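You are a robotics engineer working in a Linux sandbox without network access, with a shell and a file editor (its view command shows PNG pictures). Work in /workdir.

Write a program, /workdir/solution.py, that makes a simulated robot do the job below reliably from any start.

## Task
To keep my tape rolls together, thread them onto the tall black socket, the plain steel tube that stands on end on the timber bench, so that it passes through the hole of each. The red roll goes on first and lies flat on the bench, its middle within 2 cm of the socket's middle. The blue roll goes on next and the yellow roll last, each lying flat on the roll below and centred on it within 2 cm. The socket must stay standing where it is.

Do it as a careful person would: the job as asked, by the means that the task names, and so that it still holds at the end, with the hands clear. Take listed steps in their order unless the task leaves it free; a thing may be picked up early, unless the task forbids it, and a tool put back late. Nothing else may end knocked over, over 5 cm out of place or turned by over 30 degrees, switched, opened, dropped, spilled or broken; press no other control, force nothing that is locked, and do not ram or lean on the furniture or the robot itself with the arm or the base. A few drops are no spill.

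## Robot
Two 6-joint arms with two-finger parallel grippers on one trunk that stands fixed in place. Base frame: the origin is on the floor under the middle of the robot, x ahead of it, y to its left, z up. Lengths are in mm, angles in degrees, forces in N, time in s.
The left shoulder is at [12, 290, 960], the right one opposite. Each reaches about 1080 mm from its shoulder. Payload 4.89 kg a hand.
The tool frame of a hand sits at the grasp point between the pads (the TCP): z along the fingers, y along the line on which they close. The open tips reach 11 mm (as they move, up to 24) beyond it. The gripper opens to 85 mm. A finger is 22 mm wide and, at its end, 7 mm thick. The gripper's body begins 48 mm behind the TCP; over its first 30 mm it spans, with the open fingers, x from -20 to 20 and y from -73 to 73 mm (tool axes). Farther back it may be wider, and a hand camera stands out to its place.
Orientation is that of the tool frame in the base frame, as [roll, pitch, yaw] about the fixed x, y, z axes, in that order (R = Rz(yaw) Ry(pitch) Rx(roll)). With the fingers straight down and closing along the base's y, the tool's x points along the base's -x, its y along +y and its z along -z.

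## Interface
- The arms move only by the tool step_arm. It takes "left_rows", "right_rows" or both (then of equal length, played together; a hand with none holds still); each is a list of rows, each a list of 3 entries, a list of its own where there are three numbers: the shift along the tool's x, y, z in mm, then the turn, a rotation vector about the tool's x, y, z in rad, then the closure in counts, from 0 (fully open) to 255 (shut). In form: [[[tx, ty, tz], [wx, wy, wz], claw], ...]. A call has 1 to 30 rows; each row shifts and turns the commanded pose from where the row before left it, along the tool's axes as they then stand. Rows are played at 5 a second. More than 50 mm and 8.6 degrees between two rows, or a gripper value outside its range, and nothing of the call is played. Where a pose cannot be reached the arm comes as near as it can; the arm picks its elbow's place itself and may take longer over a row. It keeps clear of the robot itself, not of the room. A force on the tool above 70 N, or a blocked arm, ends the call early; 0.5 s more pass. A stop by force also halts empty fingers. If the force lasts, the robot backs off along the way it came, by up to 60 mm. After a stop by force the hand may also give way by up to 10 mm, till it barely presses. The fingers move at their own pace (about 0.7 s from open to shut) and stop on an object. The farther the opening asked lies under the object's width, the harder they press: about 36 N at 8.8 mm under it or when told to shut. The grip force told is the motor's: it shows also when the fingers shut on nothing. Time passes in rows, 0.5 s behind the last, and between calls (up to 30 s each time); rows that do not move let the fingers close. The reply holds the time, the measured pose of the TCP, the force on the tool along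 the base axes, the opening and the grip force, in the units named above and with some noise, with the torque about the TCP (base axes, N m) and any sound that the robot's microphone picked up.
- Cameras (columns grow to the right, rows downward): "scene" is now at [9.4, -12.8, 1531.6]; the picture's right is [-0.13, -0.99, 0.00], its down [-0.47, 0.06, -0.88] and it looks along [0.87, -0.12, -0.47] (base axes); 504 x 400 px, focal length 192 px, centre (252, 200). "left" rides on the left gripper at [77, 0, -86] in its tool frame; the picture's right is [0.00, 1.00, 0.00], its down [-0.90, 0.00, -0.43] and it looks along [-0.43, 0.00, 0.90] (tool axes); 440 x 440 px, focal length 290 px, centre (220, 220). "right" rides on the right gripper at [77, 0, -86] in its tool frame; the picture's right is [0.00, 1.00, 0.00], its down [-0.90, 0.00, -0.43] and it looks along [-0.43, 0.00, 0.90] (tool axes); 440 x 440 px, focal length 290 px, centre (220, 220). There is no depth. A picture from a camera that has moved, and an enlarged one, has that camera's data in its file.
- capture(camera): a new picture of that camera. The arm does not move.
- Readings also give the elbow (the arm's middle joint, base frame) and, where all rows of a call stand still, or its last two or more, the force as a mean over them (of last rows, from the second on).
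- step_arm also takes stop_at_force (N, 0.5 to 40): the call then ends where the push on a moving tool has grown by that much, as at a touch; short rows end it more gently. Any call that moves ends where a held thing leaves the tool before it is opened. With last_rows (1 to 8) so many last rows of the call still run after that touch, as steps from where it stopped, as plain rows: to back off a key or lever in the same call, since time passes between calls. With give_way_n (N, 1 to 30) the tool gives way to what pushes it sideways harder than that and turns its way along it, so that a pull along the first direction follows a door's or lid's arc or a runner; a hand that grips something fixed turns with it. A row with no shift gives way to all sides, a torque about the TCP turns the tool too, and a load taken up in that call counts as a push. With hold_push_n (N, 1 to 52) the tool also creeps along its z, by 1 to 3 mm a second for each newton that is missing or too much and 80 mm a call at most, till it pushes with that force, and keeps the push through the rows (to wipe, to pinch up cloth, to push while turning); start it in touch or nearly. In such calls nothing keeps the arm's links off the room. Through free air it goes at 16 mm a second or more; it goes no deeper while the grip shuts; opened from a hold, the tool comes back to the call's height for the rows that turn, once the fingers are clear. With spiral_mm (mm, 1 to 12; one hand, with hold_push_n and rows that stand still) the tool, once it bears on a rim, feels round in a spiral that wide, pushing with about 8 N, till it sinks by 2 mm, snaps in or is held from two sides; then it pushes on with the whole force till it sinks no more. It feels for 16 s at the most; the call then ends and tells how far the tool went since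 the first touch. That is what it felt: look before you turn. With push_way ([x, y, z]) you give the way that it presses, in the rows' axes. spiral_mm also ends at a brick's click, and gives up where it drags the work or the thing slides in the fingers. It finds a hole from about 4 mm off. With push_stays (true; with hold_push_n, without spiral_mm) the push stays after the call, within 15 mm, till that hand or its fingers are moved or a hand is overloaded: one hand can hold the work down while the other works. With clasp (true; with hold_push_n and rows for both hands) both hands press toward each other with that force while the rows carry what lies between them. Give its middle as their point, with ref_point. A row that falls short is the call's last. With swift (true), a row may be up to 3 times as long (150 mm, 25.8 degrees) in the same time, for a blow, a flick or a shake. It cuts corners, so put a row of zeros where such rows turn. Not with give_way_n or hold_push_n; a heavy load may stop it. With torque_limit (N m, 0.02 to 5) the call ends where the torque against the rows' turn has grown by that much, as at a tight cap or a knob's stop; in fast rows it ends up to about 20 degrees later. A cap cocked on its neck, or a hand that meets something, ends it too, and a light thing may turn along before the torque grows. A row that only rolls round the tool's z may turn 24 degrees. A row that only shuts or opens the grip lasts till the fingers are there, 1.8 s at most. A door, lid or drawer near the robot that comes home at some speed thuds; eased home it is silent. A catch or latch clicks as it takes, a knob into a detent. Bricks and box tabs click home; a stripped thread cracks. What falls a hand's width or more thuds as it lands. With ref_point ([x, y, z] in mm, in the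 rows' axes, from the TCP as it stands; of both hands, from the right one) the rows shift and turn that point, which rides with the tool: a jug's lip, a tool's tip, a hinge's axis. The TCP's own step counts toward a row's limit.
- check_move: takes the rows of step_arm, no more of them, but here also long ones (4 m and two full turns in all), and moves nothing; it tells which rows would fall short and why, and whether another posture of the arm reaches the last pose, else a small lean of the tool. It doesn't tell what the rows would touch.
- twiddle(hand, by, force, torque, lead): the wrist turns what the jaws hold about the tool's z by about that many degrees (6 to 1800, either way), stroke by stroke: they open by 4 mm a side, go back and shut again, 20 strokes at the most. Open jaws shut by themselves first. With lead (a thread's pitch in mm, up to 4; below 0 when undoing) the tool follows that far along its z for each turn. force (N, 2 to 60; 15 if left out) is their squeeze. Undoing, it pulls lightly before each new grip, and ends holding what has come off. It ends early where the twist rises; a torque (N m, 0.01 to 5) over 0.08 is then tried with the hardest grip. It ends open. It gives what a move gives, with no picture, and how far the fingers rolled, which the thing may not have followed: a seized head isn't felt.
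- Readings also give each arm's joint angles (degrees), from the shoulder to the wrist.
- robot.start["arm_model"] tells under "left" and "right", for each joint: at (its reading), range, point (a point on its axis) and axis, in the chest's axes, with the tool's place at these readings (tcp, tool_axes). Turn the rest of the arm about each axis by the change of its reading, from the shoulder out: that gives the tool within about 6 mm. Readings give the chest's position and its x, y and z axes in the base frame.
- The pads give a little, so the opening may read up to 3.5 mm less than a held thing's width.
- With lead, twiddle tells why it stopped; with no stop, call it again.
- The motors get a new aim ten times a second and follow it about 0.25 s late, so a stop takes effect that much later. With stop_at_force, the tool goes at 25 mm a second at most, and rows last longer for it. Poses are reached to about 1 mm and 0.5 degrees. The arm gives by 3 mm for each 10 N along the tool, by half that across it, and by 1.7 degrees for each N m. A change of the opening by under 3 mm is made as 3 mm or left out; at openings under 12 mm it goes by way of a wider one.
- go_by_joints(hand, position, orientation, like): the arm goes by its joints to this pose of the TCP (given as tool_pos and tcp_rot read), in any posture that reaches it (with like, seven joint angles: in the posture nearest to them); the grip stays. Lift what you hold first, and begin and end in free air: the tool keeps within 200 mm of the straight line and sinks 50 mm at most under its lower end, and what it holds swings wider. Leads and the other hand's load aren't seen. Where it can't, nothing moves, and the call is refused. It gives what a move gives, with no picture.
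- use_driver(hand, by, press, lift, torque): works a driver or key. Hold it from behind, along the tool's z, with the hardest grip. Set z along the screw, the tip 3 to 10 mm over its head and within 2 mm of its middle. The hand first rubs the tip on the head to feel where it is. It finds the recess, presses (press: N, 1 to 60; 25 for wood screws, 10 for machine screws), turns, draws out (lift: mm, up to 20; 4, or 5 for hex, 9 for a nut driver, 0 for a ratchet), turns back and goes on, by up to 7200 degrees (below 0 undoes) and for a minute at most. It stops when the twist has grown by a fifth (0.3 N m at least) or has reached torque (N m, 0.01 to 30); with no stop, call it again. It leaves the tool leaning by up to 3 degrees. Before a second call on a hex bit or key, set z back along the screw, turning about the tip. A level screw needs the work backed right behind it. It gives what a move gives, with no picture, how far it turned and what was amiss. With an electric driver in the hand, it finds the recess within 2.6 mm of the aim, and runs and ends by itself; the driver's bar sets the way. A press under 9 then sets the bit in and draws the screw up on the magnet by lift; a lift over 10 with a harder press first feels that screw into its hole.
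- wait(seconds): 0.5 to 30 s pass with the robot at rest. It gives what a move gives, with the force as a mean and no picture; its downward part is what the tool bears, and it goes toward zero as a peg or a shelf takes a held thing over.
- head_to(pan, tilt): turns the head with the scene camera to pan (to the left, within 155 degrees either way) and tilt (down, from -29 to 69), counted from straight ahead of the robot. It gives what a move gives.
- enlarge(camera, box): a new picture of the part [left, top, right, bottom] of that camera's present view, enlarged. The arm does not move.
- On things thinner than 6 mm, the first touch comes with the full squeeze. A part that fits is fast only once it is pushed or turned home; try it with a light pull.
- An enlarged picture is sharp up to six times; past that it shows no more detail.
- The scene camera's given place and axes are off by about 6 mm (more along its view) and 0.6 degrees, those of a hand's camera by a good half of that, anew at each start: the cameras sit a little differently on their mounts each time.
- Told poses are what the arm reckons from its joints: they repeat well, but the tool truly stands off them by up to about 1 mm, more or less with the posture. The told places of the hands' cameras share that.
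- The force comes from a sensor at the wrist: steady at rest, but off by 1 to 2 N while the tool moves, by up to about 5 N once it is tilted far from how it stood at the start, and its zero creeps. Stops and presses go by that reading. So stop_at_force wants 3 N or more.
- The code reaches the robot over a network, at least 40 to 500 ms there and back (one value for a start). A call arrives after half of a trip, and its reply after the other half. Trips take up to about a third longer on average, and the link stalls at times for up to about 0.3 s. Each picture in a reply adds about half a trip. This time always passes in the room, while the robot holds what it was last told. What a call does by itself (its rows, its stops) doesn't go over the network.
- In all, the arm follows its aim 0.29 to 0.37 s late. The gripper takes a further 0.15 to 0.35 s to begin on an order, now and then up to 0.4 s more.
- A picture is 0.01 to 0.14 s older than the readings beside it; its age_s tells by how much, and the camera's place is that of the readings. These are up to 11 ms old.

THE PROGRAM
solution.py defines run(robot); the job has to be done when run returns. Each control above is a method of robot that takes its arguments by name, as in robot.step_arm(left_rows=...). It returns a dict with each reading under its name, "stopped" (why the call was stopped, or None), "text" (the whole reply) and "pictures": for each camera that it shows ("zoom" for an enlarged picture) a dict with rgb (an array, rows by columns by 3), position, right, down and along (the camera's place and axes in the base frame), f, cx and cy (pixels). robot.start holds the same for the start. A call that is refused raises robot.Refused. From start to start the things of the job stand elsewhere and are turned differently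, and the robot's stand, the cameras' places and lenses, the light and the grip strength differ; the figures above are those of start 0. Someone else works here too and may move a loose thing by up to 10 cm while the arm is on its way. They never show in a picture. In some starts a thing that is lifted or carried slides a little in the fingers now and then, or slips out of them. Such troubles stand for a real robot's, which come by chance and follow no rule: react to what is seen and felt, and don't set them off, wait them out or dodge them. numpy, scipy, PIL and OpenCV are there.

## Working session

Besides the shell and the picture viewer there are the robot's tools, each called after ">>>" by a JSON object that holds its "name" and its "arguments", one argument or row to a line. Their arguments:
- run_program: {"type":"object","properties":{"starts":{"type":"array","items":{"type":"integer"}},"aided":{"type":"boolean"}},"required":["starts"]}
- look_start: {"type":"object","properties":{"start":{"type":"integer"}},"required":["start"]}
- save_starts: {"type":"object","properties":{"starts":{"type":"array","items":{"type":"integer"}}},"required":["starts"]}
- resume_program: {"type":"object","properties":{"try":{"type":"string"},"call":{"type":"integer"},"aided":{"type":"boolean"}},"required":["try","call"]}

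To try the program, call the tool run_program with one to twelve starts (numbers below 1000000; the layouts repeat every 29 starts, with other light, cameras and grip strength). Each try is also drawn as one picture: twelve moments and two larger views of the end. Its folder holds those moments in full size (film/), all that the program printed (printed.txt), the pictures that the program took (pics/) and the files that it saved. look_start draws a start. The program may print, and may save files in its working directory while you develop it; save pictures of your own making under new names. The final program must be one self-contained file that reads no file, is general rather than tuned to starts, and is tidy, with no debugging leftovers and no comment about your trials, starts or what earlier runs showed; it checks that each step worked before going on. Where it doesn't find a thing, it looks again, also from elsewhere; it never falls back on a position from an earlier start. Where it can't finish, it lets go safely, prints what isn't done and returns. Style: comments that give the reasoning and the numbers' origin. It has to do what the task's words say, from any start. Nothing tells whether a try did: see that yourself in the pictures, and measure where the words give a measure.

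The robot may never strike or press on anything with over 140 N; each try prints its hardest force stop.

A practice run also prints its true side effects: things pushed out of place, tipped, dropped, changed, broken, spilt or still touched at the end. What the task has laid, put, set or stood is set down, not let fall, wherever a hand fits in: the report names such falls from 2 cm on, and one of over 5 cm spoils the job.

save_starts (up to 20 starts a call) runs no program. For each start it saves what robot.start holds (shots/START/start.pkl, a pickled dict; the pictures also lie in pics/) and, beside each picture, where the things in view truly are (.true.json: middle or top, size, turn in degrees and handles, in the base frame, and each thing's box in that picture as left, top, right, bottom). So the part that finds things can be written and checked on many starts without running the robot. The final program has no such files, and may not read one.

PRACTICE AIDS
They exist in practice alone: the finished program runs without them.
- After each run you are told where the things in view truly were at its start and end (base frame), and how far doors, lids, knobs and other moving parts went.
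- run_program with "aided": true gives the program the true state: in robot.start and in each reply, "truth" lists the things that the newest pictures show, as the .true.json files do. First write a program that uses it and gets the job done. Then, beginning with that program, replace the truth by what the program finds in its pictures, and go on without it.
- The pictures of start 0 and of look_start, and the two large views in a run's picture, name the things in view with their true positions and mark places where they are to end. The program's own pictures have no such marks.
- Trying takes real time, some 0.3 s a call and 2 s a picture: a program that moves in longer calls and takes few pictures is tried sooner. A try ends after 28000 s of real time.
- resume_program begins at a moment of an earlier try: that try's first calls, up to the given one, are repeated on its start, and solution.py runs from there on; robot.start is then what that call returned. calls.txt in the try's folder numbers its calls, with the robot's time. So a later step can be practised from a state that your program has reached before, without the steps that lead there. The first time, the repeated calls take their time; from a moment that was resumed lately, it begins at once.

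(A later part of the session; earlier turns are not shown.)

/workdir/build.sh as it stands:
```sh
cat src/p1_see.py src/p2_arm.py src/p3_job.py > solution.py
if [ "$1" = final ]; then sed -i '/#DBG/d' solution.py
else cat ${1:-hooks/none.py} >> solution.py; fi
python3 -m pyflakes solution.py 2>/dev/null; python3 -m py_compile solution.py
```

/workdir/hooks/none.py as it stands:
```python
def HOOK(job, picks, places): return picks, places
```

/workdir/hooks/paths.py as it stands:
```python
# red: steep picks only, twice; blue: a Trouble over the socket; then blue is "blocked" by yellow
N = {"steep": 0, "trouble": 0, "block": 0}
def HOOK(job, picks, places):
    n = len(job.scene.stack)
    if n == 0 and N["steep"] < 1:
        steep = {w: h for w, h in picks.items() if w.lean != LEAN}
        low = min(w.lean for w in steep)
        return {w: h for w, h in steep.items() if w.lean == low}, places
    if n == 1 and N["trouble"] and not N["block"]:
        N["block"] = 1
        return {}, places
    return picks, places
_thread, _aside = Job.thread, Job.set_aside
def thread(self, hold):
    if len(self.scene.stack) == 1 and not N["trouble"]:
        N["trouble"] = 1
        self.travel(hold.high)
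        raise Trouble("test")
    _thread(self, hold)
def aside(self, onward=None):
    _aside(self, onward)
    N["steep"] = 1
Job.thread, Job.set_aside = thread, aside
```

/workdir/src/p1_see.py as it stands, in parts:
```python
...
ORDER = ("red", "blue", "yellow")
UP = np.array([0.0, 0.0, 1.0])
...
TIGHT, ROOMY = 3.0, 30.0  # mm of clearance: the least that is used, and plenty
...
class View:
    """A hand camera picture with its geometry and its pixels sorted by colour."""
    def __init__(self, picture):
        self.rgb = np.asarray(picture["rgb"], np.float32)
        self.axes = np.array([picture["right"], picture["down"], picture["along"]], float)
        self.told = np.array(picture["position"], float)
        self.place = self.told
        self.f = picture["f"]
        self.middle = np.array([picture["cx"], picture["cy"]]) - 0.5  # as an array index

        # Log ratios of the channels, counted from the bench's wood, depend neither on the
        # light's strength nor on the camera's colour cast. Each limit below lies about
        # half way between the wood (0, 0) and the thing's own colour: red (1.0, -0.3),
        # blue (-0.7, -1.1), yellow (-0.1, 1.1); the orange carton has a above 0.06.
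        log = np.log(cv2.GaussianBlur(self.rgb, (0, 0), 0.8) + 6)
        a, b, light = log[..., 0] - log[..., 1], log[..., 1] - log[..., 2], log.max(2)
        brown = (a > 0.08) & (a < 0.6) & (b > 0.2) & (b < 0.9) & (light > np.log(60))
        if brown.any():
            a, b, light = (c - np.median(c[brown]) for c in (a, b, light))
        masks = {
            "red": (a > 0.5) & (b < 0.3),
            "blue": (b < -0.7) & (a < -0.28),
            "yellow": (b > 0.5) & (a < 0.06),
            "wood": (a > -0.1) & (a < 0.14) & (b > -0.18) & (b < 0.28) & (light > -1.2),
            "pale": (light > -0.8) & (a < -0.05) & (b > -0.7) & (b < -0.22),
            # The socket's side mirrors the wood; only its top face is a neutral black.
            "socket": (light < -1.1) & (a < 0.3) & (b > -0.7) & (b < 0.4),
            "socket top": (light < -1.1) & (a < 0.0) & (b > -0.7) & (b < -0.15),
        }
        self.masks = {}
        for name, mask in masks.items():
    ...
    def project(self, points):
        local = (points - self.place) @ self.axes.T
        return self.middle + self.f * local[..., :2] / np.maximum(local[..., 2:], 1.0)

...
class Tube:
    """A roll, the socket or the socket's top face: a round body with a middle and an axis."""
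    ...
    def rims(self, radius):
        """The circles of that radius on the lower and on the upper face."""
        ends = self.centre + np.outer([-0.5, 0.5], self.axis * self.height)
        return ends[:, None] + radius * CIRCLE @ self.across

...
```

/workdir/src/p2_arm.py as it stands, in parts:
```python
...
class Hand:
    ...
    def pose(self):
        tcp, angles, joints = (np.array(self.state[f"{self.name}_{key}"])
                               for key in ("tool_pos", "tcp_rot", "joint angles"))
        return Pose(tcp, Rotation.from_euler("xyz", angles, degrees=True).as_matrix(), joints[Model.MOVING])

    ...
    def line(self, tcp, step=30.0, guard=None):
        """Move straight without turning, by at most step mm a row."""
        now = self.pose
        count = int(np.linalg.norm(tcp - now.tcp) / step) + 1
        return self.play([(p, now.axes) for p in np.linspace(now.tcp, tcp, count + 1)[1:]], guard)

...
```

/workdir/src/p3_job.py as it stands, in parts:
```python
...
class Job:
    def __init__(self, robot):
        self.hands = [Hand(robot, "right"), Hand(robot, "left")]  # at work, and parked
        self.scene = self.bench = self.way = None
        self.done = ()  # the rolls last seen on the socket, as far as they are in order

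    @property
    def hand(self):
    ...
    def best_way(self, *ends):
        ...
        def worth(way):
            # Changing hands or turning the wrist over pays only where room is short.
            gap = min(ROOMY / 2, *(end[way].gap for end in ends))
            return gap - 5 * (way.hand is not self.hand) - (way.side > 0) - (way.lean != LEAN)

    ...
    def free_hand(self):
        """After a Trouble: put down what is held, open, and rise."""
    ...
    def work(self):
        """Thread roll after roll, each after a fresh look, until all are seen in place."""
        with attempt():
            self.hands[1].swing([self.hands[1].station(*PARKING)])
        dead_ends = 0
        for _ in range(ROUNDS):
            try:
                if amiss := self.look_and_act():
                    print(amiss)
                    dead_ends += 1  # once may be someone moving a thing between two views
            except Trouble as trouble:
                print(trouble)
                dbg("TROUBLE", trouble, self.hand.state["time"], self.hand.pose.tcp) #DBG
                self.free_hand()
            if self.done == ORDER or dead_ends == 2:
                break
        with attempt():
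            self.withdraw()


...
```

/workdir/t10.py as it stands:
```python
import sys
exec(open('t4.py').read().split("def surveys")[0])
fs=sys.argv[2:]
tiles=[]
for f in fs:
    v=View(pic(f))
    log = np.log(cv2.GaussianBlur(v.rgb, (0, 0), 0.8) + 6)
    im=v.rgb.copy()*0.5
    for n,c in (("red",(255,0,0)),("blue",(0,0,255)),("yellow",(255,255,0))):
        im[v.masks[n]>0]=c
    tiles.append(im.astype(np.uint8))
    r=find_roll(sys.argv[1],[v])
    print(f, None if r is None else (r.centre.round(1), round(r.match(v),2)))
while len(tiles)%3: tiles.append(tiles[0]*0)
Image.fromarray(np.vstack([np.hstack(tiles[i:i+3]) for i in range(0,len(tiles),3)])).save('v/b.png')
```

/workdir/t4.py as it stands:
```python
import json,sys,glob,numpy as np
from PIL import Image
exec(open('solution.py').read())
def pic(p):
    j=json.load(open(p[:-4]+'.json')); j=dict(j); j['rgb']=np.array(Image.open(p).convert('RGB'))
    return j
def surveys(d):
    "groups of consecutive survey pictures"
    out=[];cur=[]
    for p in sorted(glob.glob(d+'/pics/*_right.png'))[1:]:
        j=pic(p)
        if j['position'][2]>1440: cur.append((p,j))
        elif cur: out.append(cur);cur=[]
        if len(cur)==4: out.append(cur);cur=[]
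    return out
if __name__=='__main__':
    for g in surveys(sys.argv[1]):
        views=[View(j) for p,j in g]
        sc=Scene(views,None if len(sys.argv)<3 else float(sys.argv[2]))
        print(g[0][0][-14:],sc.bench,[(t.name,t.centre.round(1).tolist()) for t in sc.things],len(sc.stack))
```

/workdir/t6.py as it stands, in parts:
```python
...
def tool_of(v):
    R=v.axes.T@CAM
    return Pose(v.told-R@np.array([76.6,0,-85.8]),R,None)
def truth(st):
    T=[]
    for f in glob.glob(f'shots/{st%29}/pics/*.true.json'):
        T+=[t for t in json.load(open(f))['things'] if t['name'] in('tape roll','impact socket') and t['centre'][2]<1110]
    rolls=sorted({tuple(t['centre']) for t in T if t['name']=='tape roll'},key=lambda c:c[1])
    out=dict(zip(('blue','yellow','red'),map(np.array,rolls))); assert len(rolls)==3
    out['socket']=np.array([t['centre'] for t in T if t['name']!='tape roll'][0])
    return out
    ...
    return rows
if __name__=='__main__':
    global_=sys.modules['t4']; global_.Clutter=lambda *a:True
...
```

```bash
cd /workdir && cat > t12.py <<'E'
import sys,glob,pickle
from t6 import *
def ab(v):
    log = np.log(cv2.GaussianBlur(v.rgb, (0, 0), 0.8) + 6)
    a, b, light = log[..., 0] - log[..., 1], log[..., 1] - log[..., 2], log.max(2)
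    brown = (a > 0.08) & (a < 0.6) & (b > 0.2) & (b < 0.9) & (light > np.log(60))
    a, b, light = (c - np.median(c[brown]) for c in (a, b, light))
    return a,b,light
def hue(rgb,n):
    r,g,b=rgb.T
    return {'red':(r-g>40)&(r-g>3*abs(g-b)),'blue':(b-r>40)&(b>g),'yellow':(g-b>35)&(r-g<0.35*(g-b))}[n]
def one(d):
    T=truth(int(d.split('start')[1])); out=[]
    for p in sorted(glob.glob(d+'/pics/*t.png')):
        if '/000_' in p: continue
        v=View(pic(p)); a,b,l=ab(v); pose=tool_of(v)
        for n in ORDER:
            cands=[T[n],pose.tcp+3*np.cross(UP,pose.axes[:,1])-UP*9]+[np.append(T['socket'][:2],1079.5+19*ORDER.index(n))]
            for ci,c in enumerate(cands):
                px=np.rint(v.project(Tube(n,c).rims(31.5)[1])).astype(int)
                if px.min()<0 or px.max()>439: continue
                rgb=v.rgb[px[:,1],px[:,0]]; ok=hue(rgb,n)
                if ok.mean()>0.8:
                    out.append((p,n,np.column_stack([x[px[:,1],px[:,0]] for x in (a,b,l)])[ok],v.masks[n][px[:,1],px[:,0]][ok].mean(),pose.axes[2,2],pose.tcp[2]))
                    break
        idx=np.random.randint(0,440,(2,150)); idx[0]=idx[0]*250//440
        out.append((p,'all',np.column_stack([x[idx[0],idx[1]] for x in (a,b,l)]),1,0,0))
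    return out
if __name__=='__main__':
    with Pool() as P: R=sum(P.map(one,sorted(glob.glob('runs/00[5-9]*')+glob.glob('runs/01*'))),[])
    pickle.dump(R,open('v/ab.pkl','wb'))
    for n in ORDER:
        r=[x for x in R if x[1]==n]; r.sort(key=lambda x:x[3]); print(n,len(r))
        for x in r[:8]: print('  ',x[0],round(x[3],2),'lean',round(np.degrees(np.arccos(-x[4]))),round(x[5]))
        r=[x for x in r if abs(np.degrees(np.arccos(-x[4]))-46)<4]
        print('  leaning only',[(x[0][5:],round(x[3],2),round(x[5])) for x in r[:6]])
    im=np.full((900,800,3),255,np.uint8)
    def put(P,c):
        u=((P[:,0]+1.6)*250).astype(int).clip(0,799); w=((2.0-P[:,1])*250).astype(int).clip(0,899); im[w,u]=c
    for t in np.arange(-1.5,2,.5):
        cv2.line(im,(int((t+1.6)*250),0),(int((t+1.6)*250),899),(200,255,200) if t else (0,200,0)); cv2.line(im,(0,int((2-t)*250)),(799,int((2-t)*250)),(200,255,200) if t else (0,200,0))
    for n,c in (('all',(120,120,120)),('red',(255,0,0)),('blue',(0,0,255)),('yellow',(220,180,0))): put(np.vstack([x[2] for x in R if x[1]==n]),c)
    Image.fromarray(im).save('v/b.png')
E
time python3 t12.py
```

```text
red 647
   runs/012_start32/pics/131_right.png 0.53 lean 10 1089
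   runs/012_start14/pics/106_left.png 0.55 lean 10 1088
   runs/012_start14/pics/271_left.png 0.55 lean 10 1088
   runs/012_start14/pics/236_left.png 0.56 lean 10 1088
   runs/012_start32/pics/023_right.png 0.56 lean 10 1088
   runs/012_start32/pics/151_right.png 0.56 lean 10 1088
   runs/012_start32/pics/047_right.png 0.58 lean 10 1089
   runs/012_start32/pics/070_right.png 0.58 lean 10 1089
  leaning only [('012_start14/pics/275_left.png', np.float64(0.88), 1352), ('009_start30/pics/040_right.png', np.float64(0.89), 1351), ('012_start14/pics/158_left.png', np.float64(0.89), 1350), ('012_start14/pics/205_left.png', np.float64(0.89), 1350), ('011_start22/pics/049_left.png', np.float64(0.9), 1350), ('010_start19/pics/006_right.png', np.float64(0.9), 1351)]
blue 688
   runs/012_start14/pics/129_left.png 0.79 lean 46 1350
   runs/012_start14/pics/277_left.png 0.81 lean 46 1349
   runs/012_start14/pics/147_left.png 0.81 lean 46 1349
   runs/012_start14/pics/057_left.png 0.83 lean 46 1350
   runs/012_start14/pics/075_left.png 0.83 lean 46 1350
   runs/012_start14/pics/242_left.png 0.83 lean 46 1349
   runs/012_start14/pics/115_left.png 0.83 lean 46 1350
   runs/012_start14/pics/059_left.png 0.84 lean 46 1349
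  leaning only [('012_start14/pics/129_left.png', np.float64(0.79), 1350), ('012_start14/pics/277_left.png', np.float64(0.81), 1349), ('012_start14/pics/147_left.png', np.float64(0.81), 1349), ('012_start14/pics/057_left.png', np.float64(0.83), 1350), ('012_start14/pics/075_left.png', np.float64(0.83), 1350), ('012_start14/pics/242_left.png', np.float64(0.83), 1349)]
yellow 620
   runs/012_start27/pics/012_right.png 0.55 lean 46 1349
   runs/011_start28/pics/055_left.png 0.58 lean 10 1196
   runs/012_start14/pics/059_left.png 0.86 lean 46 1349
   runs/012_start14/pics/194_left.png 0.86 lean 46 1349
   runs/012_start27/pics/109_left.png 0.86 lean 46 1349
   runs/009_start12/pics/112_right.png 0.86 lean 46 1350
   runs/009_start12/pics/110_right.png 0.86 lean 46 1350
   runs/012_start14/pics/077_left.png 0.88 lean 46 1349
  leaning only [('012_start27/pics/012_right.png', np.float64(0.55), 1349), ('012_start14/pics/059_left.png', np.float64(0.86), 1349), ('012_start14/pics/194_left.png', np.float64(0.86), 1349), ('012_start27/pics/109_left.png', np.float64(0.86), 1349), ('009_start12/pics/112_right.png', np.float64(0.86), 1350), ('009_start12/pics/110_right.png', np.float64(0.86), 1350)]
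real	0m30.773s
user	0m49.094s
sys	0m1.558s
```

View /workdir/v/b.png

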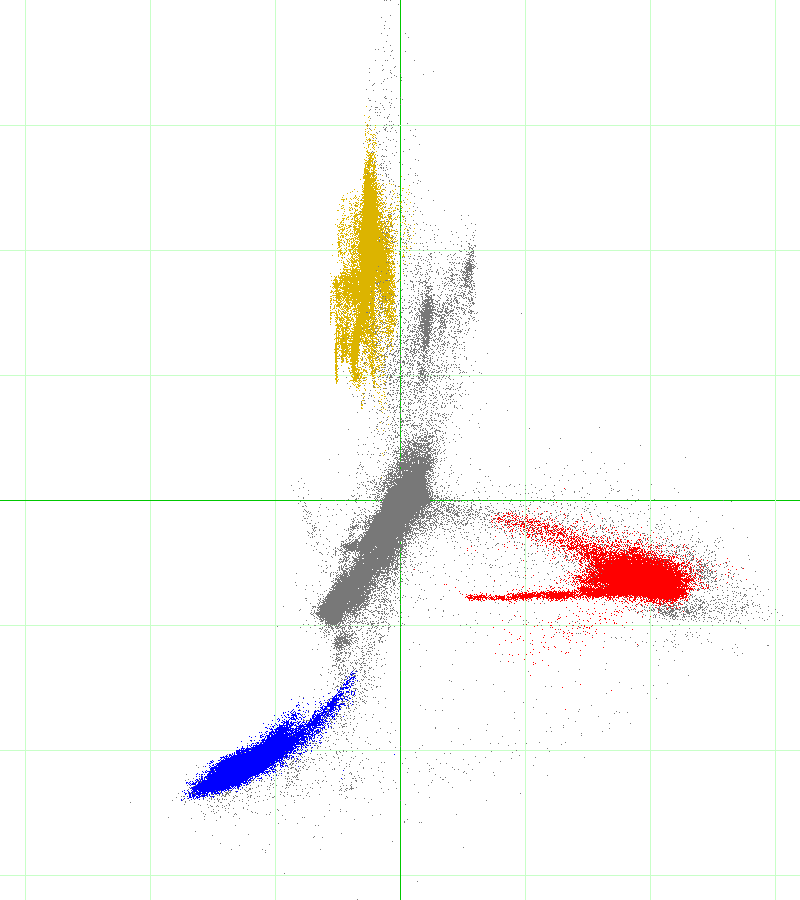

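```bash
cd /workdir && python3 t6.py 'runs/00[7-9]*' 'runs/010*' | tail -12; python3 - <<'E'
s=open('src/p1_see.py').read()
old=s[s.index("        # Log ratios of the channels"):s.index("        log = np.log")]
new='''        # Log ratios of the channels, counted from the bench's wood, depend neither on the
        # light's strength nor on the camera's colour cast. Each limit below lies about
        # half way between the wood (0, 0) and the thing's own colour: red (1.0, -0.3),
        # blue (-0.7, -1.1), yellow (-0.1, 1.1); the orange carton has a above 0.06.
        # Glare draws all of them toward grey (-0.28, -0.45), so the limits of red and
        # yellow run along the line from wood to grey, b = 1.6 a.
'''
s=s.replace(old,new)
s=s.replace('"red": (a > 0.5) & (b < 0.3),','"red": (b - 1.6 * a < -0.75) & (b > -0.6) & (b < 0.3),')
s=s.replace('"yellow": (b > 0.5) & (a < 0.06),','"yellow": (b - 1.6 * a > 0.55) & (b > -0.3) & (a < 0.06),')
open('src/p1_see.py','w').write(s)
s=open('src/p3_job.py').read()
s=s.replace('''        self.done = ()  # the rolls last seen on the socket, as far as they are in order
''','''        self.done = ()  # the rolls last seen on the socket, as far as they are in order
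        self.setbacks = Counter()  # Troubles by (done, Way)
''')
s=s.replace('''            # Changing hands or turning the wrist over pays only where room is short.
            gap = min(ROOMY / 2, *(end[way].gap for end in ends))
''','''            # Changing hands or turning the wrist over pays only where room is short, or
            # where a Way fails again and again.
            gap = min(ROOMY / 2, *(end[way].gap for end in ends))
            gap -= 4 * max(0, self.setbacks[self.done, way] - 2)
''')
s=s.replace('''                self.free_hand()
            if self.done''','''                self.setbacks[self.done, self.way] += 1
                self.free_hand()
            if self.done''')
open('src/p3_job.py','w').write(s)
s=open('src/p1_see.py').read()
open('src/p1_see.py','w').write("from collections import Counter\n"+s)
E
sh build.sh;  python3 t6.py 'runs/00[7-9]*' 'runs/010*' | tail -12; python3 t12.py; python3 t10.py red runs/012_start14/pics/029_left.png runs/012_start14/pics/106_left.png runs/012_start27/pics/029_left.png runs/012_start27/pics/012_right.png runs/012_start32/pics/131_right.png runs/012_start32/pics/023_right.png
```

```text
runs/009_start4 049 1071.1 []  [] {'red': [6.0, 1.0, 1.0]}
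runs/010_start16 004 1069.5 []  [] {'blue': [-2.0, -4.0, -1.0]}
runs/010_start16 035 1069.5 ['red']  [] {'blue': [-2.0, -4.0, -1.0]}
runs/010_start18 004 1070.3 []  [] {'red': [2.0, -4.0, -1.0], 'blue': [1.0, -4.0, 2.0]}
runs/010_start18 035 1070.3 ['red']  [] {'blue': [1.0, -4.0, 2.0]}
runs/010_start19 110 1069.3 ['red', 'blue']  [] {'yellow': [-9.0, -10.0, -2.0]}
runs/010_start20 066 1071.2 ['red', 'blue']  [] {'blue': [1.0, -3.0, 4.0]}
122 surveys; bench [1069.  1072.7] agreement 0.9779411764705882
red [-0.9 -0.   0.1] [3.7 3.4 1.4]
blue [-0.3  0.3  0.3] [3.2 3.6 1.8]
yellow [ 0.1  0.1 -0.1] [2.3 3.2 2.4]
socket [-3.6  0.1  0.8] [6.2 3.3 1.6]
runs/009_start4 049 1071.6 []  [] {'red': [6.0, 1.0, 1.0]}
runs/010_start16 004 1069.8 []  [] {'blue': [-2.0, -4.0, -1.0]}
runs/010_start16 035 1069.8 ['red']  [] {'blue': [-2.0, -4.0, -1.0]}
runs/010_start18 004 1071.0 []  [] {'red': [2.0, -4.0, -1.0], 'blue': [1.0, -4.0, 2.0]}
runs/010_start18 035 1071.0 ['red']  [] {'blue': [1.0, -4.0, 2.0]}
runs/010_start19 110 1070.4 ['red', 'blue']  [] {'yellow': [-9.0, -10.0, -0.0]}
runs/010_start20 066 1071.8 ['red', 'blue']  [] {'blue': [1.0, -3.0, 4.0]}
122 surveys; bench [1069.2 1073. ] agreement 0.9779411764705882
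red [-1.4 -0.   0.4] [4.4 3.3 1.6]
blue [-0.3  0.4  0.4] [3.3 3.6 1.8]
yellow [-0.2 -0.1  0.5] [2.  3.2 2.1]
socket [-4.   0.1  1.1] [6.8 3.1 2.1]
red 647
   runs/010_start19/pics/081_right.png 0.89 lean 46 1192
   runs/011_start22/pics/112_left.png 0.91 lean 46 1193
   runs/006_start3/pics/065_right.png 0.92 lean 46 1190
   runs/012_start14/pics/205_left.png 0.92 lean 46 1350
   runs/012_start14/pics/275_left.png 0.94 lean 46 1352
   runs/012_start32/pics/329_right.png 0.94 lean 10 1089
   runs/012_start14/pics/221_left.png 0.95 lean 46 1349
   runs/012_start14/pics/190_left.png 0.95 lean 46 1349
  leaning only [('010_start19/pics/081_right.png', np.float64(0.89), 1192), ('011_start22/pics/112_left.png', np.float64(0.91), 1193), ('006_start3/pics/065_right.png', np.float64(0.92), 1190), ('012_start14/pics/205_left.png', np.float64(0.92), 1350), ('012_start14/pics/275_left.png', np.float64(0.94), 1352), ('012_start14/pics/221_left.png', np.float64(0.95), 1349)]
blue 688
   runs/012_start14/pics/129_left.png 0.79 lean 46 1350
   runs/012_start14/pics/277_left.png 0.81 lean 46 1349
   runs/012_start14/pics/147_left.png 0.81 lean 46 1349
   runs/012_start14/pics/057_left.png 0.83 lean 46 1350
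   runs/012_start14/pics/075_left.png 0.83 lean 46 1350
   runs/012_start14/pics/242_left.png 0.83 lean 46 1349
   runs/012_start14/pics/115_left.png 0.83 lean 46 1350
   runs/012_start14/pics/059_left.png 0.84 lean 46 1349
  leaning only [('012_start14/pics/129_left.png', np.float64(0.79), 1350), ('012_start14/pics/277_left.png', np.float64(0.81), 1349), ('012_start14/pics/147_left.png', np.float64(0.81), 1349), ('012_start14/pics/057_left.png', np.float64(0.83), 1350), ('012_start14/pics/075_left.png', np.float64(0.83), 1350), ('012_start14/pics/242_left.png', np.float64(0.83), 1349)]
yellow 620
   runs/009_start12/pics/112_right.png 0.88 lean 46 1350
   runs/009_start12/pics/110_right.png 0.9 lean 46 1350
   runs/010_start11/pics/101_right.png 0.93 lean 46 1350
   runs/009_start17/pics/103_right.png 0.94 lean 46 1350
   runs/007_start6/pics/124_right.png 0.95 lean 46 1350
   runs/010_start11/pics/096_right.png 0.95 lean 46 1350
   runs/006_start9/pics/104_right.png 0.95 lean 40 1337
   runs/006_start9/pics/106_right.png 0.95 lean 40 1335
  leaning only [('009_start12/pics/112_right.png', np.float64(0.88), 1350), ('009_start12/pics/110_right.png', np.float64(0.9), 1350), ('010_start11/pics/101_right.png', np.float64(0.93), 1350), ('009_start17/pics/103_right.png', np.float64(0.94), 1350), ('007_start6/pics/124_right.png', np.float64(0.95), 1350), ('010_start11/pics/096_right.png', np.float64(0.95), 1350)]
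runs/012_start14/pics/029_left.png (array([ 755.4,  157.1, 1083.3]), np.float64(0.96))
runs/012_start14/pics/106_left.png (array([ 755.1,  157.1, 1081.8]), np.float64(0.9))
runs/012_start27/pics/029_left.png (array([ 741.3,  267.9, 1077.8]), np.float64(0.94))
runs/012_start27/pics/012_right.png (array([ 737.1,  268.5, 1085. ]), np.float64(0.92))
runs/012_start32/pics/131_right.png (array([ 682.1,  118.5, 1075.4]), np.float64(0.96))
runs/012_start32/pics/023_right.png (array([ 682.4,  116.8, 1075. ]), np.float64(0.96))
```

View /workdir/v/b.png

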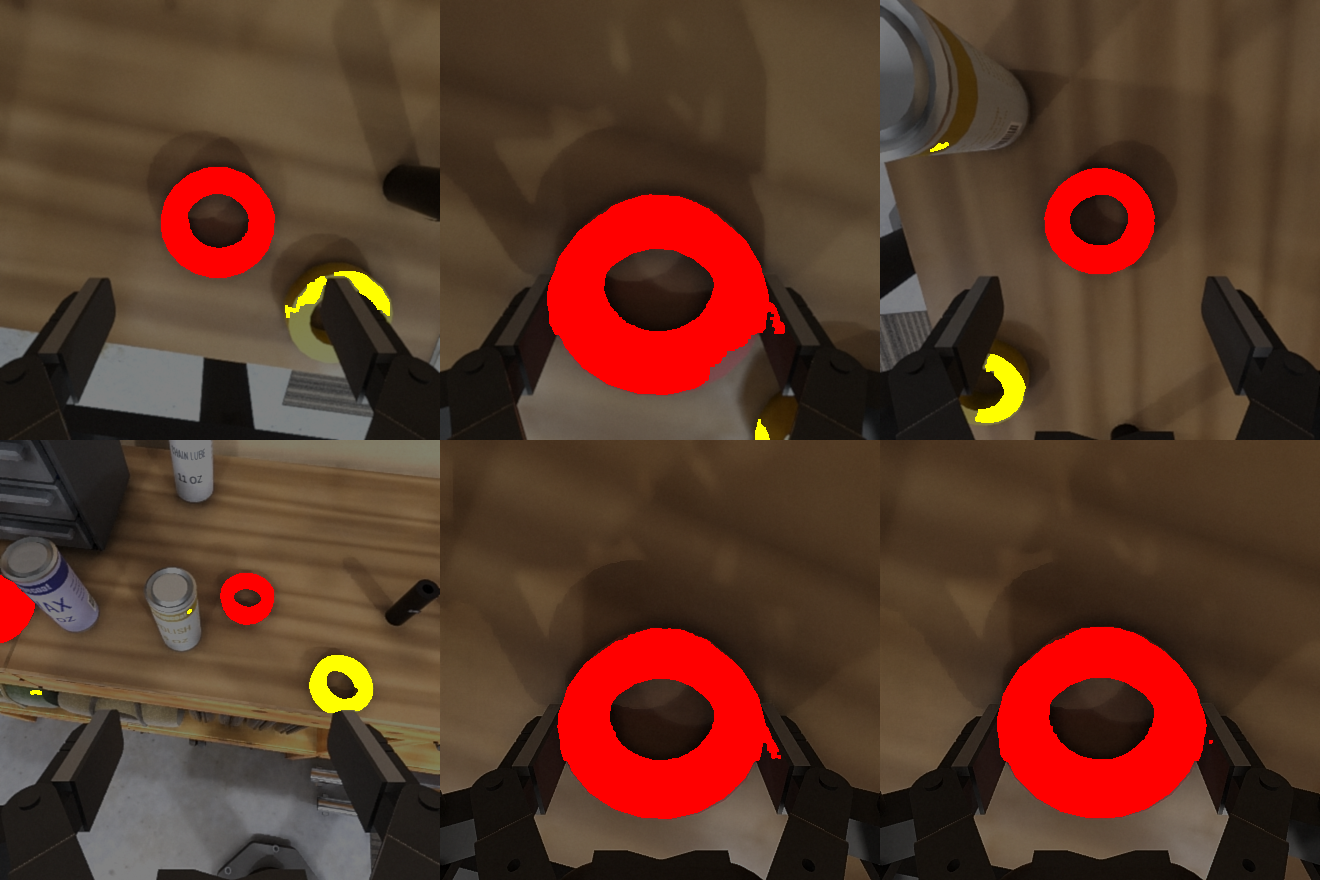

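```bash
cd /workdir && sh build.sh hooks/paths.py
```

```text
(no output)
```

>>> {"name": "run_program", "arguments": {
  "starts": [14,32,27]
}}

```text
start 14: the program ran to its end; ended at 429 s after 210 calls; force stops 0; side effects: none; picture: runs/013_start14/film.png
truly, at the start (base frame, mm): tape roll middle [758.0, 156.0, 1080.0], turned 92.0 degrees; tape roll middle [820.0, -70.0, 1080.0], turned -90.0 degrees; tape roll middle [700.0, 50.0, 1080.0], turned -90.0 degrees; impact socket middle [808.0, 25.0, 1107.0], turned -90.0 degrees; shop rag middle [694.0, -150.0, 1071.0], its own corners [[641.0, -51.0, 1071.0], [649.0, -250.0, 1071.0], [654.0, -252.0, 1073.0], [642.0, -54.0, 1074.0]], 52% lying open
truly, at the end (base frame, mm): tape roll middle [806.0, 27.0, 1080.0], turned 130.0 degrees; tape roll middle [805.0, 25.0, 1099.0], turned -111.0 degrees; tape roll middle [804.0, 26.0, 1118.0], turned -90.0 degrees; impact socket middle [808.0, 25.0, 1107.0], turned -90.0 degrees; polish tin middle [720.0, 360.0, 1130.0], turned -90.0 degrees; wax tin middle [730.0, 520.0, 1135.0], turned -90.0 degrees; screwdriver middle [680.0, -670.0, 1085.0], turned -90.0 degrees; screwdriver middle [680.0, -930.0, 1085.0], turned -90.0 degrees
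truly, parts that move: black tool case lid turns from 0 (shut) to 105 (open) degrees: -0 at the start, -0 to -0 on the way, -0 at the end
the red roll slipped out of the fingers
test
the blue roll slipped out of the fingers
Done: the red, blue and yellow rolls lie on the socket in that order.

start 32: the program ran to its end; ended at 361 s after 167 calls; force stops 0; side effects: none; picture: runs/013_start32/film.png
truly, at the start (base frame, mm): tape roll middle [684.0, 117.0, 1079.0], turned 44.0 degrees; tape roll middle [808.0, -279.0, 1080.0], turned -95.0 degrees; tape roll middle [651.0, -75.0, 1080.0], turned 180.0 degrees; impact socket middle [908.0, -98.0, 1107.0], turned -90.0 degrees; polish tin middle [670.0, 260.0, 1130.0], turned -90.0 degrees; shop rag middle [644.0, -250.0, 1071.0], its own corners [[591.0, -151.0, 1071.0], [599.0, -350.0, 1071.0], [604.0, -352.0, 1073.0], [592.0, -154.0, 1074.0]], 52% lying open
truly, at the end (base frame, mm): tape roll middle [906.0, -97.0, 1080.0], turned 33.0 degrees; tape roll middle [905.0, -99.0, 1099.0], turned -86.0 degrees; tape roll middle [906.0, -99.0, 1118.0], turned 170.0 degrees; impact socket middle [908.0, -98.0, 1107.0], turned -90.0 degrees; shop rag middle [644.0, -250.0, 1071.0], its own corners [[591.0, -151.0, 1071.0], [599.0, -350.0, 1071.0], [604.0, -352.0, 1073.0], [592.0, -154.0, 1074.0]], 52% lying open; hardware pack middle [720.0, -450.0, 1125.0], turned -76.0 degrees; funnel middle [670.0, 550.0, 1140.0], turned -90.0 degrees
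truly, parts that move: black tool case lid turns from 0 (shut) to 105 (open) degrees: -0 at the start, -0 to -0 on the way, -0 at the end; tackle box lid latch turns from 0 (shut) to 70 (open) degrees: 0 at the start, 0 to 0 on the way, 0 at the end
the red roll is not where it was
test
Done: the red, blue and yellow rolls lie on the socket in that order.

start 27: the program ran to its end; ended at 341 s after 176 calls; force stops 0; side effects: none; picture: runs/013_start27/film.png
truly, at the start (base frame, mm): tape roll middle [740.0, 271.0, 1080.0], turned 94.0 degrees; tape roll middle [767.0, -78.0, 1080.0], turned -44.0 degrees; tape roll middle [621.0, 131.0, 1080.0], turned 70.0 degrees; impact socket middle [745.0, 43.0, 1107.0], turned -90.0 degrees; polish tin middle [670.0, 360.0, 1130.0], turned -90.0 degrees; shop rag middle [644.0, -150.0, 1071.0], its own corners [[591.0, -51.0, 1071.0], [599.0, -250.0, 1071.0], [604.0, -252.0, 1073.0], [592.0, -54.0, 1074.0]], 52% lying open; wax tin middle [680.0, 520.0, 1135.0], turned -90.0 degrees
truly, at the end (base frame, mm): tape roll middle [744.0, 42.0, 1080.0], turned 55.0 degrees; tape roll middle [742.0, 43.0, 1099.0], turned -79.0 degrees; tape roll middle [743.0, 43.0, 1118.0], turned 64.0 degrees; impact socket middle [745.0, 43.0, 1107.0], turned -90.0 degrees; polish tin middle [670.0, 360.0, 1130.0], turned -90.0 degrees; wax tin middle [680.0, 520.0, 1135.0], turned -90.0 degrees; screwdriver middle [630.0, -670.0, 1085.0], turned -90.0 degrees; screwdriver middle [630.0, -930.0, 1085.0], turned -90.0 degrees; black chest third drawer middle [798.0, -790.0, 1305.0], slid to 0.0 (shut 0.0, open 213.0); black chest fourth drawer middle [801.0, -790.0, 1377.0], slid to 0.0 (shut 0.0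, open 213.0); black chest top drawer middle [802.0, -790.0, 1436.0], slid to 0.0 (shut 0.0, open 213.0); black chest second drawer middle [796.0, -790.0, 1220.0], slid to 0.0 (shut 0.0, open 213.0)
truly, parts that move: tackle box lid latch turns from 0 (shut) to 70 (open) degrees: 0 at the start, 0 to 0 on the way, 0 at the end; black chest third drawer slides from 0 (shut) to 213 (open) mm: 0 at the start, 0 to 0 on the way, 0 at the end; black chest fourth drawer slides from 0 (shut) to 213 (open) mm: 0 at the start, 0 to 0 on the way, 0 at the end; black chest top drawer slides from 0 (shut) to 213 (open) mm: 0 at the start, 0 to 0 on the way, 0 at the end; black chest second drawer slides from 0 (shut) to 213 (open) mm: 0 at the start, 0 to 0 on the way, 0 at the end; tackle box top drawer slides from 0 (shut) to 134 (open) mm: 0 at the start, 0 to 0 on the way, 0 at the end; tackle box second drawer slides from 0 (shut) to 134 (open) mm: 0 at the start, 0 to 0 on the way, 0 at the end; tackle box bottom drawer slides from 0 (shut) to 134 (open) mm: 0 at the start, 0 to 0 on the way, 0 at the end
the red roll is not where it was
test
Done: the red, blue and yellow rolls lie on the socket in that order.
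```

```bash
cd /workdir && for d in runs/013*; do echo == $d; grep -v "travel\|   see\|   top" $d/dbg.txt | cut -c1-260; done
```

```text
== runs/013_start14
   mount right [-2.0, -0.3, 5.6] 100.0
   scene 1069.4 [('red', [755.5, 156.7, 1078.9]), ('blue', [818.3, -69.0, 1077.9]), ('yellow', [697.9, 50.6, 1079.4]), ('socket', [804.9, 25.9, 1106.9])] 0
   plan red [{'r-1/46': 16, 'r+1/46': 29, 'r-1/28': 29, 'r+1/28': 35, 'l+1/46': 26, 'l-1/46': 29, 'l+1/28': 22, 'l-1/28': 34, 'l+1/10': 30, 'l-1/10': 30}, {'r-1/46': 19, 'r+1/46': 6, 'l+1/46': 19, 'l-1/46': 5}]
   mount left [1.4, -3.2, 2.2] 96.6
   grip 79.0 33.6 [755.2, 155.4, 1087.7]
   aside [780.0, 200.0, 1078.9] 130.9 31.3
slip stopped in row 18 (left hand): the held thing left the tool; the commanded pose is now the measured one 63.1 [779.5, 197.8, 1108.5]
TROUBLE the red roll slipped out of the fingers 70.5 [779.5, 197.8, 1108.5]
   scene 1069.4 [('red', [778.6, 201.9, 1077.9]), ('blue', [818.9, -69.2, 1077.6]), ('yellow', [698.3, 50.7, 1077.8]), ('socket', [804.3, 25.3, 1106.9])] 0
   plan red [{'l+1/46': 37, 'l-1/46': 46, 'l+1/28': 26, 'l-1/28': 31, 'l+1/10': 26, 'l-1/10': 30, 'r-1/46': 46, 'r+1/46': 47}, {'l+1/46': 19, 'l-1/46': 4, 'r-1/46': 21, 'r+1/46': 5}]
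   grip 80.2 34.3 [780.4, 198.9, 1088.4]
   aside [780.0, 200.0, 1078.9] 130.6 29.8
   down True [780.2, 196.9, 1088.7] 0.2
   scene 1069.4 [('red', [778.9, 199.8, 1078.0]), ('blue', [818.9, -69.1, 1077.1]), ('yellow', [698.1, 50.8, 1078.1]), ('socket', [804.3, 25.4, 1106.9])] 0
   plan red [{'l+1/46': 36, 'l-1/46': 45, 'l+1/28': 24, 'l-1/28': 32, 'l+1/10': 26, 'l-1/10': 31, 'r-1/46': 45, 'r+1/46': 45}, {'l+1/46': 18, 'l-1/46': 5, 'r-1/46': 20, 'r+1/46': 5}]
   grip 79.0 33.6 [777.3, 200.4, 1088.2]
   down True [803.1, 29.6, 1092.3] 1.8
   scene 1069.4 [('blue', [818.7, -69.1, 1077.3]), ('yellow', [698.0, 50.6, 1078.6]), ('red', [803.5, 27.2, 1078.7]), ('socket', [801.0, 25.4, 1106.9])] 1
   plan blue [{'l-1/46': 6, 'l+1/28': 10, 'r+1/46': 10}, {'l+1/46': 29, 'l-1/46': 40, 'r-1/46': 40, 'r+1/46': 24}]
   grip 80.2 33.7 [816.6, -71.4, 1089.4]
TROUBLE test 225.5 [798.5, 25.6, 1192.1]
   aside [810.0, 200.0, 1078.9] 133.3 37.7
   down True [807.6, 199.6, 1089.5] 0.3
   scene 1069.4 [('blue', [808.8, 201.1, 1077.9]), ('yellow', [698.1, 50.8, 1078.5]), ('red', [803.9, 27.6, 1078.1]), ('socket', [800.4, 25.1, 1106.9])] 1
   plan blue [{'l+1/46': 40, 'l-1/46': 41, 'l+1/28': 6, 'l-1/28': 36, 'l+1/10': 27, 'l-1/10': 31, 'r-1/46': 54, 'r+1/46': 49}, {'l+1/46': 32, 'l-1/46': 39, 'r-1/46': 39, 'r+1/46': 24}]
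   grip 80.2 33.9 [696.7, 50.0, 1088.3]
   aside [960.0, 110.0, 1078.9] 136.9 38.4
   down True [957.5, 109.7, 1088.4] 1.4
   scene 1069.4 [('blue', [808.7, 201.0, 1078.0]), ('yellow', [958.1, 111.2, 1076.9]), ('red', [803.8, 27.6, 1078.0]), ('socket', [800.7, 25.8, 1106.9])] 1
   plan blue [{'l+1/46': 38, 'l-1/46': 38, 'l+1/28': 6, 'l-1/28': 34, 'l+1/10': 29, 'l-1/10': 31, 'r-1/46': 59, 'r+1/46': 51}, {'l+1/46': 29, 'l-1/46': 109, 'r-1/46': 111, 'r+1/46': 36}]
   grip 80.2 33.2 [807.4, 199.1, 1088.4]
slip stopped in row 4 (left hand): the held thing left the tool; the commanded pose is now the measured one 63.1 [807.1, 104.4, 1191.9]
TROUBLE the blue roll slipped out of the fingers 320.5 [807.1, 104.4, 1191.9]
   scene 1069.4 [('blue', [813.1, 168.1, 1077.7]), ('yellow', [957.7, 111.1, 1077.2]), ('red', [803.7, 27.5, 1078.1]), ('socket', [801.1, 25.3, 1106.9])] 1
   plan blue [{'l+1/46': 24, 'l-1/46': 32, 'l-1/28': 31, 'l+1/10': 18, 'l-1/10': 31, 'r-1/46': 32, 'r+1/46': 29}, {'l+1/46': 32, 'l-1/46': 109, 'r-1/46': 111, 'r+1/46': 36}]
   grip 80.2 33.9 [811.3, 167.1, 1088.3]
   down True [801.5, 24.9, 1107.5] -0.3
   scene 1069.4 [('yellow', [957.8, 111.1, 1077.0]), ('red', [800.5, 24.9, 1078.9]), ('blue', [803.4, 25.2, 1097.7]), ('socket', [800.5, 24.9, 1106.9])] 2
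   plan yellow [{'l-1/46': 37}, {'l+1/46': 29, 'l-1/46': 47, 'r-1/46': 47, 'r+1/46': 29}]
   grip 80.2 33.9 [956.8, 110.0, 1088.8]
   down True [800.3, 25.5, 1126.5] 0.4
   scene 1069.4 [('red', [799.7, 26.0, 1078.9]), ('blue', [799.7, 26.0, 1097.9]), ('yellow', [803.5, 26.2, 1116.4]), ('socket', [799.7, 26.0, 1106.9])] 3
== runs/013_start27
   mount right [-2.0, 0.1, 2.0] 100.0
   scene 1070.9 [('red', [740.2, 270.2, 1080.7]), ('blue', [767.7, -79.0, 1079.8]), ('yellow', [621.7, 130.7, 1080.4]), ('socket', [743.8, 41.9, 1108.4])] 0
   plan red [{'r-1/46': 8, 'r+1/46': 32, 'l-1/46': 36, 'l-1/28': 17, 'l+1/10': 21, 'l-1/10': 21}, {'r-1/46': 31, 'r+1/46': 16, 'l+1/46': 33, 'l-1/46': 29}]
   mount left [-0.6, -2.8, -2.8] 100.0
TROUBLE the red roll is not where it was 53.8 [740.3, 267.9, 1123.4]
   scene 1070.9 [('red', [751.5, 179.9, 1078.7]), ('blue', [768.5, -79.7, 1079.3]), ('yellow', [622.8, 129.5, 1078.9]), ('socket', [744.4, 41.3, 1108.4])] 0
   plan red [{'l+1/46': 24, 'l-1/46': 32, 'l-1/28': 35, 'l+1/10': 19, 'l-1/10': 30, 'r-1/46': 32, 'r+1/46': 25, 'r+1/28': 39}, {'l+1/46': 33, 'l-1/46': 29, 'r-1/46': 32, 'r+1/46': 17}]
   grip 79.2 42.8 [750.4, 179.2, 1088.5]
   aside [780.0, 200.0, 1080.4] 132.7 25.3
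   down True [779.6, 198.3, 1088.4] -2.1
   scene 1070.9 [('red', [782.1, 198.6, 1078.6]), ('blue', [768.3, -79.8, 1079.4]), ('yellow', [622.9, 129.5, 1078.7]), ('socket', [744.5, 41.4, 1108.4])] 0
   plan red [{'l+1/46': 23, 'l-1/46': 31, 'l-1/28': 36, 'l+1/10': 23, 'l-1/10': 24, 'r-1/46': 44, 'r+1/46': 34}, {'l+1/46': 33, 'l-1/46': 29, 'r-1/46': 31, 'r+1/46': 17}]
   grip 79.2 43.4 [778.4, 197.8, 1088.0]
   down True [740.7, 42.3, 1088.0] -1.2
   scene 1070.9 [('blue', [768.5, -79.7, 1079.2]), ('yellow', [622.8, 129.4, 1079.1]), ('red', [744.7, 39.7, 1079.8]), ('socket', [741.4, 41.1, 1108.4])] 1
   plan blue [{'l+1/46': 14, 'l-1/46': 31, 'l+1/28': 32, 'l-1/28': 23, 'r-1/46': 16, 'r+1/46': 28, 'r-1/28': 32, 'r-1/10': 27}, {'l+1/46': 35, 'l-1/46': 49, 'r-1/46': 46, 'r+1/46': 40}]
   grip 79.2 42.7 [764.9, -80.2, 1088.4]
TROUBLE test 179.5 [738.4, 41.2, 1193.1]
   aside [750.0, -130.0, 1080.4] 130.2 56.0
   down True [746.3, -129.7, 1088.6] -1.5
   scene 1070.9 [('blue', [750.6, -132.2, 1079.6]), ('yellow', [622.8, 129.4, 1079.3]), ('red', [744.7, 39.7, 1079.8]), ('socket', [742.5, 40.9, 1108.4])] 1
   plan blue [{'l+1/46': 47, 'l-1/46': 58, 'l+1/28': 63, 'l-1/28': 61, 'r-1/46': 62, 'r+1/46': 52, 'r-1/28': 33, 'r+1/28': 17, 'r-1/10': 5}, {'l+1/46': 34, 'l-1/46': 49, 'r-1/46': 46, 'r+1/46': 40}]
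   grip 79.2 43.2 [618.6, 129.7, 1088.5]
   aside [690.0, 200.0, 1080.4] 129.1 60.6
   down True [687.6, 199.2, 1088.6] -0.4
   scene 1070.9 [('blue', [750.3, -132.1, 1080.0]), ('yellow', [691.6, 197.7, 1079.4]), ('red', [744.6, 39.8, 1079.9]), ('socket', [742.0, 41.0, 1108.4])] 1
   plan blue [{'l+1/46': 50, 'l-1/46': 58, 'l+1/28': 63, 'l-1/28': 61, 'r-1/46': 62, 'r+1/46': 51, 'r-1/28': 33, 'r+1/28': 18}, {'l+1/46': 35, 'l-1/46': 57, 'r-1/46': 59, 'r+1/46': 40}]
   grip 79.2 42.8 [746.7, -130.4, 1088.4]
   down True [739.7, 42.8, 1107.7] -2.4
   scene 1070.9 [('yellow', [691.4, 197.8, 1079.4]), ('red', [741.8, 41.4, 1080.4]), ('blue', [742.6, 41.4, 1100.2]), ('socket', [741.8, 41.4, 1108.4])] 2
   plan yellow [{'l+1/46': 34, 'l-1/46': 62, 'l+1/28': 41, 'l-1/28': 57, 'l+1/10': 22, 'l-1/10': 27, 'r-1/46': 58, 'r+1/46': 31, 'r-1/28': 55, 'r+1/28': 43}, {'l+1/46': 35, 'l-1/46': 44, 'r-1/46': 46, 'r+1/46': 33}]
   grip 79.2 42.9 [687.5, 198.5, 1088.5]
   down True [740.5, 43.5, 1126.3] -1.8
   scene 1070.9 [('red', [740.3, 40.9, 1080.4]), ('blue', [740.3, 40.9, 1099.4]), ('yellow', [744.4, 41.2, 1118.4]), ('socket', [740.3, 40.9, 1108.4])] 3
== runs/013_start32
   mount right [-0.5, -0.4, -4.2] 100.0
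   scene 1070.4 [('red', [683.8, 115.2, 1079.9]), ('blue', [807.0, -280.7, 1080.5]), ('yellow', [650.5, -76.6, 1079.8]), ('socket', [906.4, -99.5, 1107.9])] 0
   plan red [{'r-1/46': 46, 'r+1/46': 63, 'r-1/28': 44, 'r+1/28': 71, 'r-1/10': 39, 'r+1/10': 55, 'l+1/46': 15, 'l-1/46': 42, 'l+1/28': 24, 'l-1/28': 39, 'l+1/10': 32, 'l-1/10': 31}, {'r-1/46': 36}]
TROUBLE the red roll is not where it was 32.9 [680.8, 116.2, 1123.4]
   scene 1070.4 [('red', [638.2, 51.3, 1080.4]), ('blue', [805.9, -280.6, 1081.8]), ('yellow', [650.3, -76.7, 1080.1]), ('socket', [906.0, -99.6, 1107.9])] 0
   plan red [{'r-1/46': 30, 'r+1/46': 32, 'r-1/28': 30, 'r+1/28': 32, 'r-1/10': 30, 'r+1/10': 37, 'l+1/46': 49, 'l-1/46': 32, 'l+1/28': 50, 'l-1/28': 30, 'l+1/10': 46, 'l-1/10': 30}, {'r-1/46': 35}]
   grip 79.2 25.4 [636.1, 52.8, 1088.0]
   aside [690.0, 80.0, 1079.9] 122.0 57.1
   down True [686.3, 79.4, 1088.1] -0.7
   scene 1070.4 [('red', [688.3, 78.2, 1080.1]), ('blue', [807.0, -281.0, 1080.7]), ('yellow', [650.3, -76.9, 1080.1]), ('socket', [906.2, -99.6, 1107.9])] 0
   plan red [{'r-1/46': 39, 'r+1/46': 48, 'r-1/28': 47, 'r+1/28': 63, 'r-1/10': 56, 'r+1/10': 79, 'l+1/46': 47, 'l-1/46': 45, 'l+1/28': 37, 'l-1/28': 38, 'l+1/10': 30, 'l-1/10': 30}, {'r-1/46': 35}]
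   grip 79.2 25.7 [684.4, 79.7, 1089.3]
   down True [901.6, -96.7, 1089.4] 0.9
   scene 1070.4 [('blue', [807.0, -280.8, 1080.5]), ('yellow', [650.3, -76.7, 1080.0]), ('red', [904.4, -98.9, 1079.3]), ('socket', [902.4, -100.2, 1107.9])] 1
   plan blue [{'r-1/46': 33, 'r+1/46': 19, 'r-1/28': 33}, {'r-1/46': 54}]
   grip 80.0 25.9 [803.8, -278.4, 1089.6]
TROUBLE test 176.8 [899.0, -98.3, 1192.4]
   aside [780.0, -220.0, 1079.9] 134.0 67.8
   down True [777.5, -219.9, 1089.8] 0.2
   scene 1070.4 [('blue', [779.7, -222.0, 1081.3]), ('yellow', [650.2, -76.8, 1080.1]), ('red', [904.1, -99.1, 1079.5]), ('socket', [902.2, -99.4, 1107.9])] 1
   plan blue [{'r-1/46': 67, 'r+1/46': 50, 'r-1/28': 31, 'r+1/28': 8, 'r-1/10': 25, 'l+1/46': 42, 'l-1/46': 53}, {'r-1/46': 54}]
   grip 80.0 25.9 [647.7, -75.7, 1088.8]
   aside [660.0, -70.0, 1079.9] 153.9 108.4
   down True [657.2, -70.1, 1089.2] 1.0
   scene 1070.4 [('blue', [779.8, -222.0, 1081.4]), ('yellow', [660.0, -71.4, 1080.1]), ('red', [903.9, -99.0, 1079.9]), ('socket', [902.4, -99.3, 1107.9])] 1
   plan blue [{'r-1/46': 66, 'r+1/46': 55, 'r-1/28': 33, 'r+1/28': 13, 'r-1/10': 25, 'l+1/46': 44, 'l-1/46': 53}, {'r-1/46': 54}]
   grip 80.0 25.3 [778.4, -220.6, 1089.4]
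   down True [902.3, -98.4, 1108.5] -0.9
   scene 1070.4 [('yellow', [659.9, -71.5, 1080.2]), ('red', [902.8, -99.4, 1079.9]), ('blue', [904.3, -100.1, 1099.1]), ('socket', [902.8, -99.4, 1107.9])] 2
   plan yellow [{'r-1/46': 150, 'r+1/46': 139, 'r-1/28': 150, 'r+1/28': 127, 'r-1/10': 133, 'r+1/10': 113, 'l+1/46': 54, 'l-1/46': 121, 'l+1/28': 48, 'l-1/28': 101, 'l+1/10': 80, 'l-1/10': 100}, {'r-1/46': 39}]
   grip 80.0 26.1 [656.8, -70.5, 1088.7]
   down True [902.4, -97.9, 1126.6] -0.2
   scene 1070.4 [('red', [903.5, -99.8, 1079.9]), ('blue', [903.5, -99.8, 1098.9]), ('yellow', [905.0, -100.3, 1118.8]), ('socket', [903.5, -99.8, 1107.9])] 3
```

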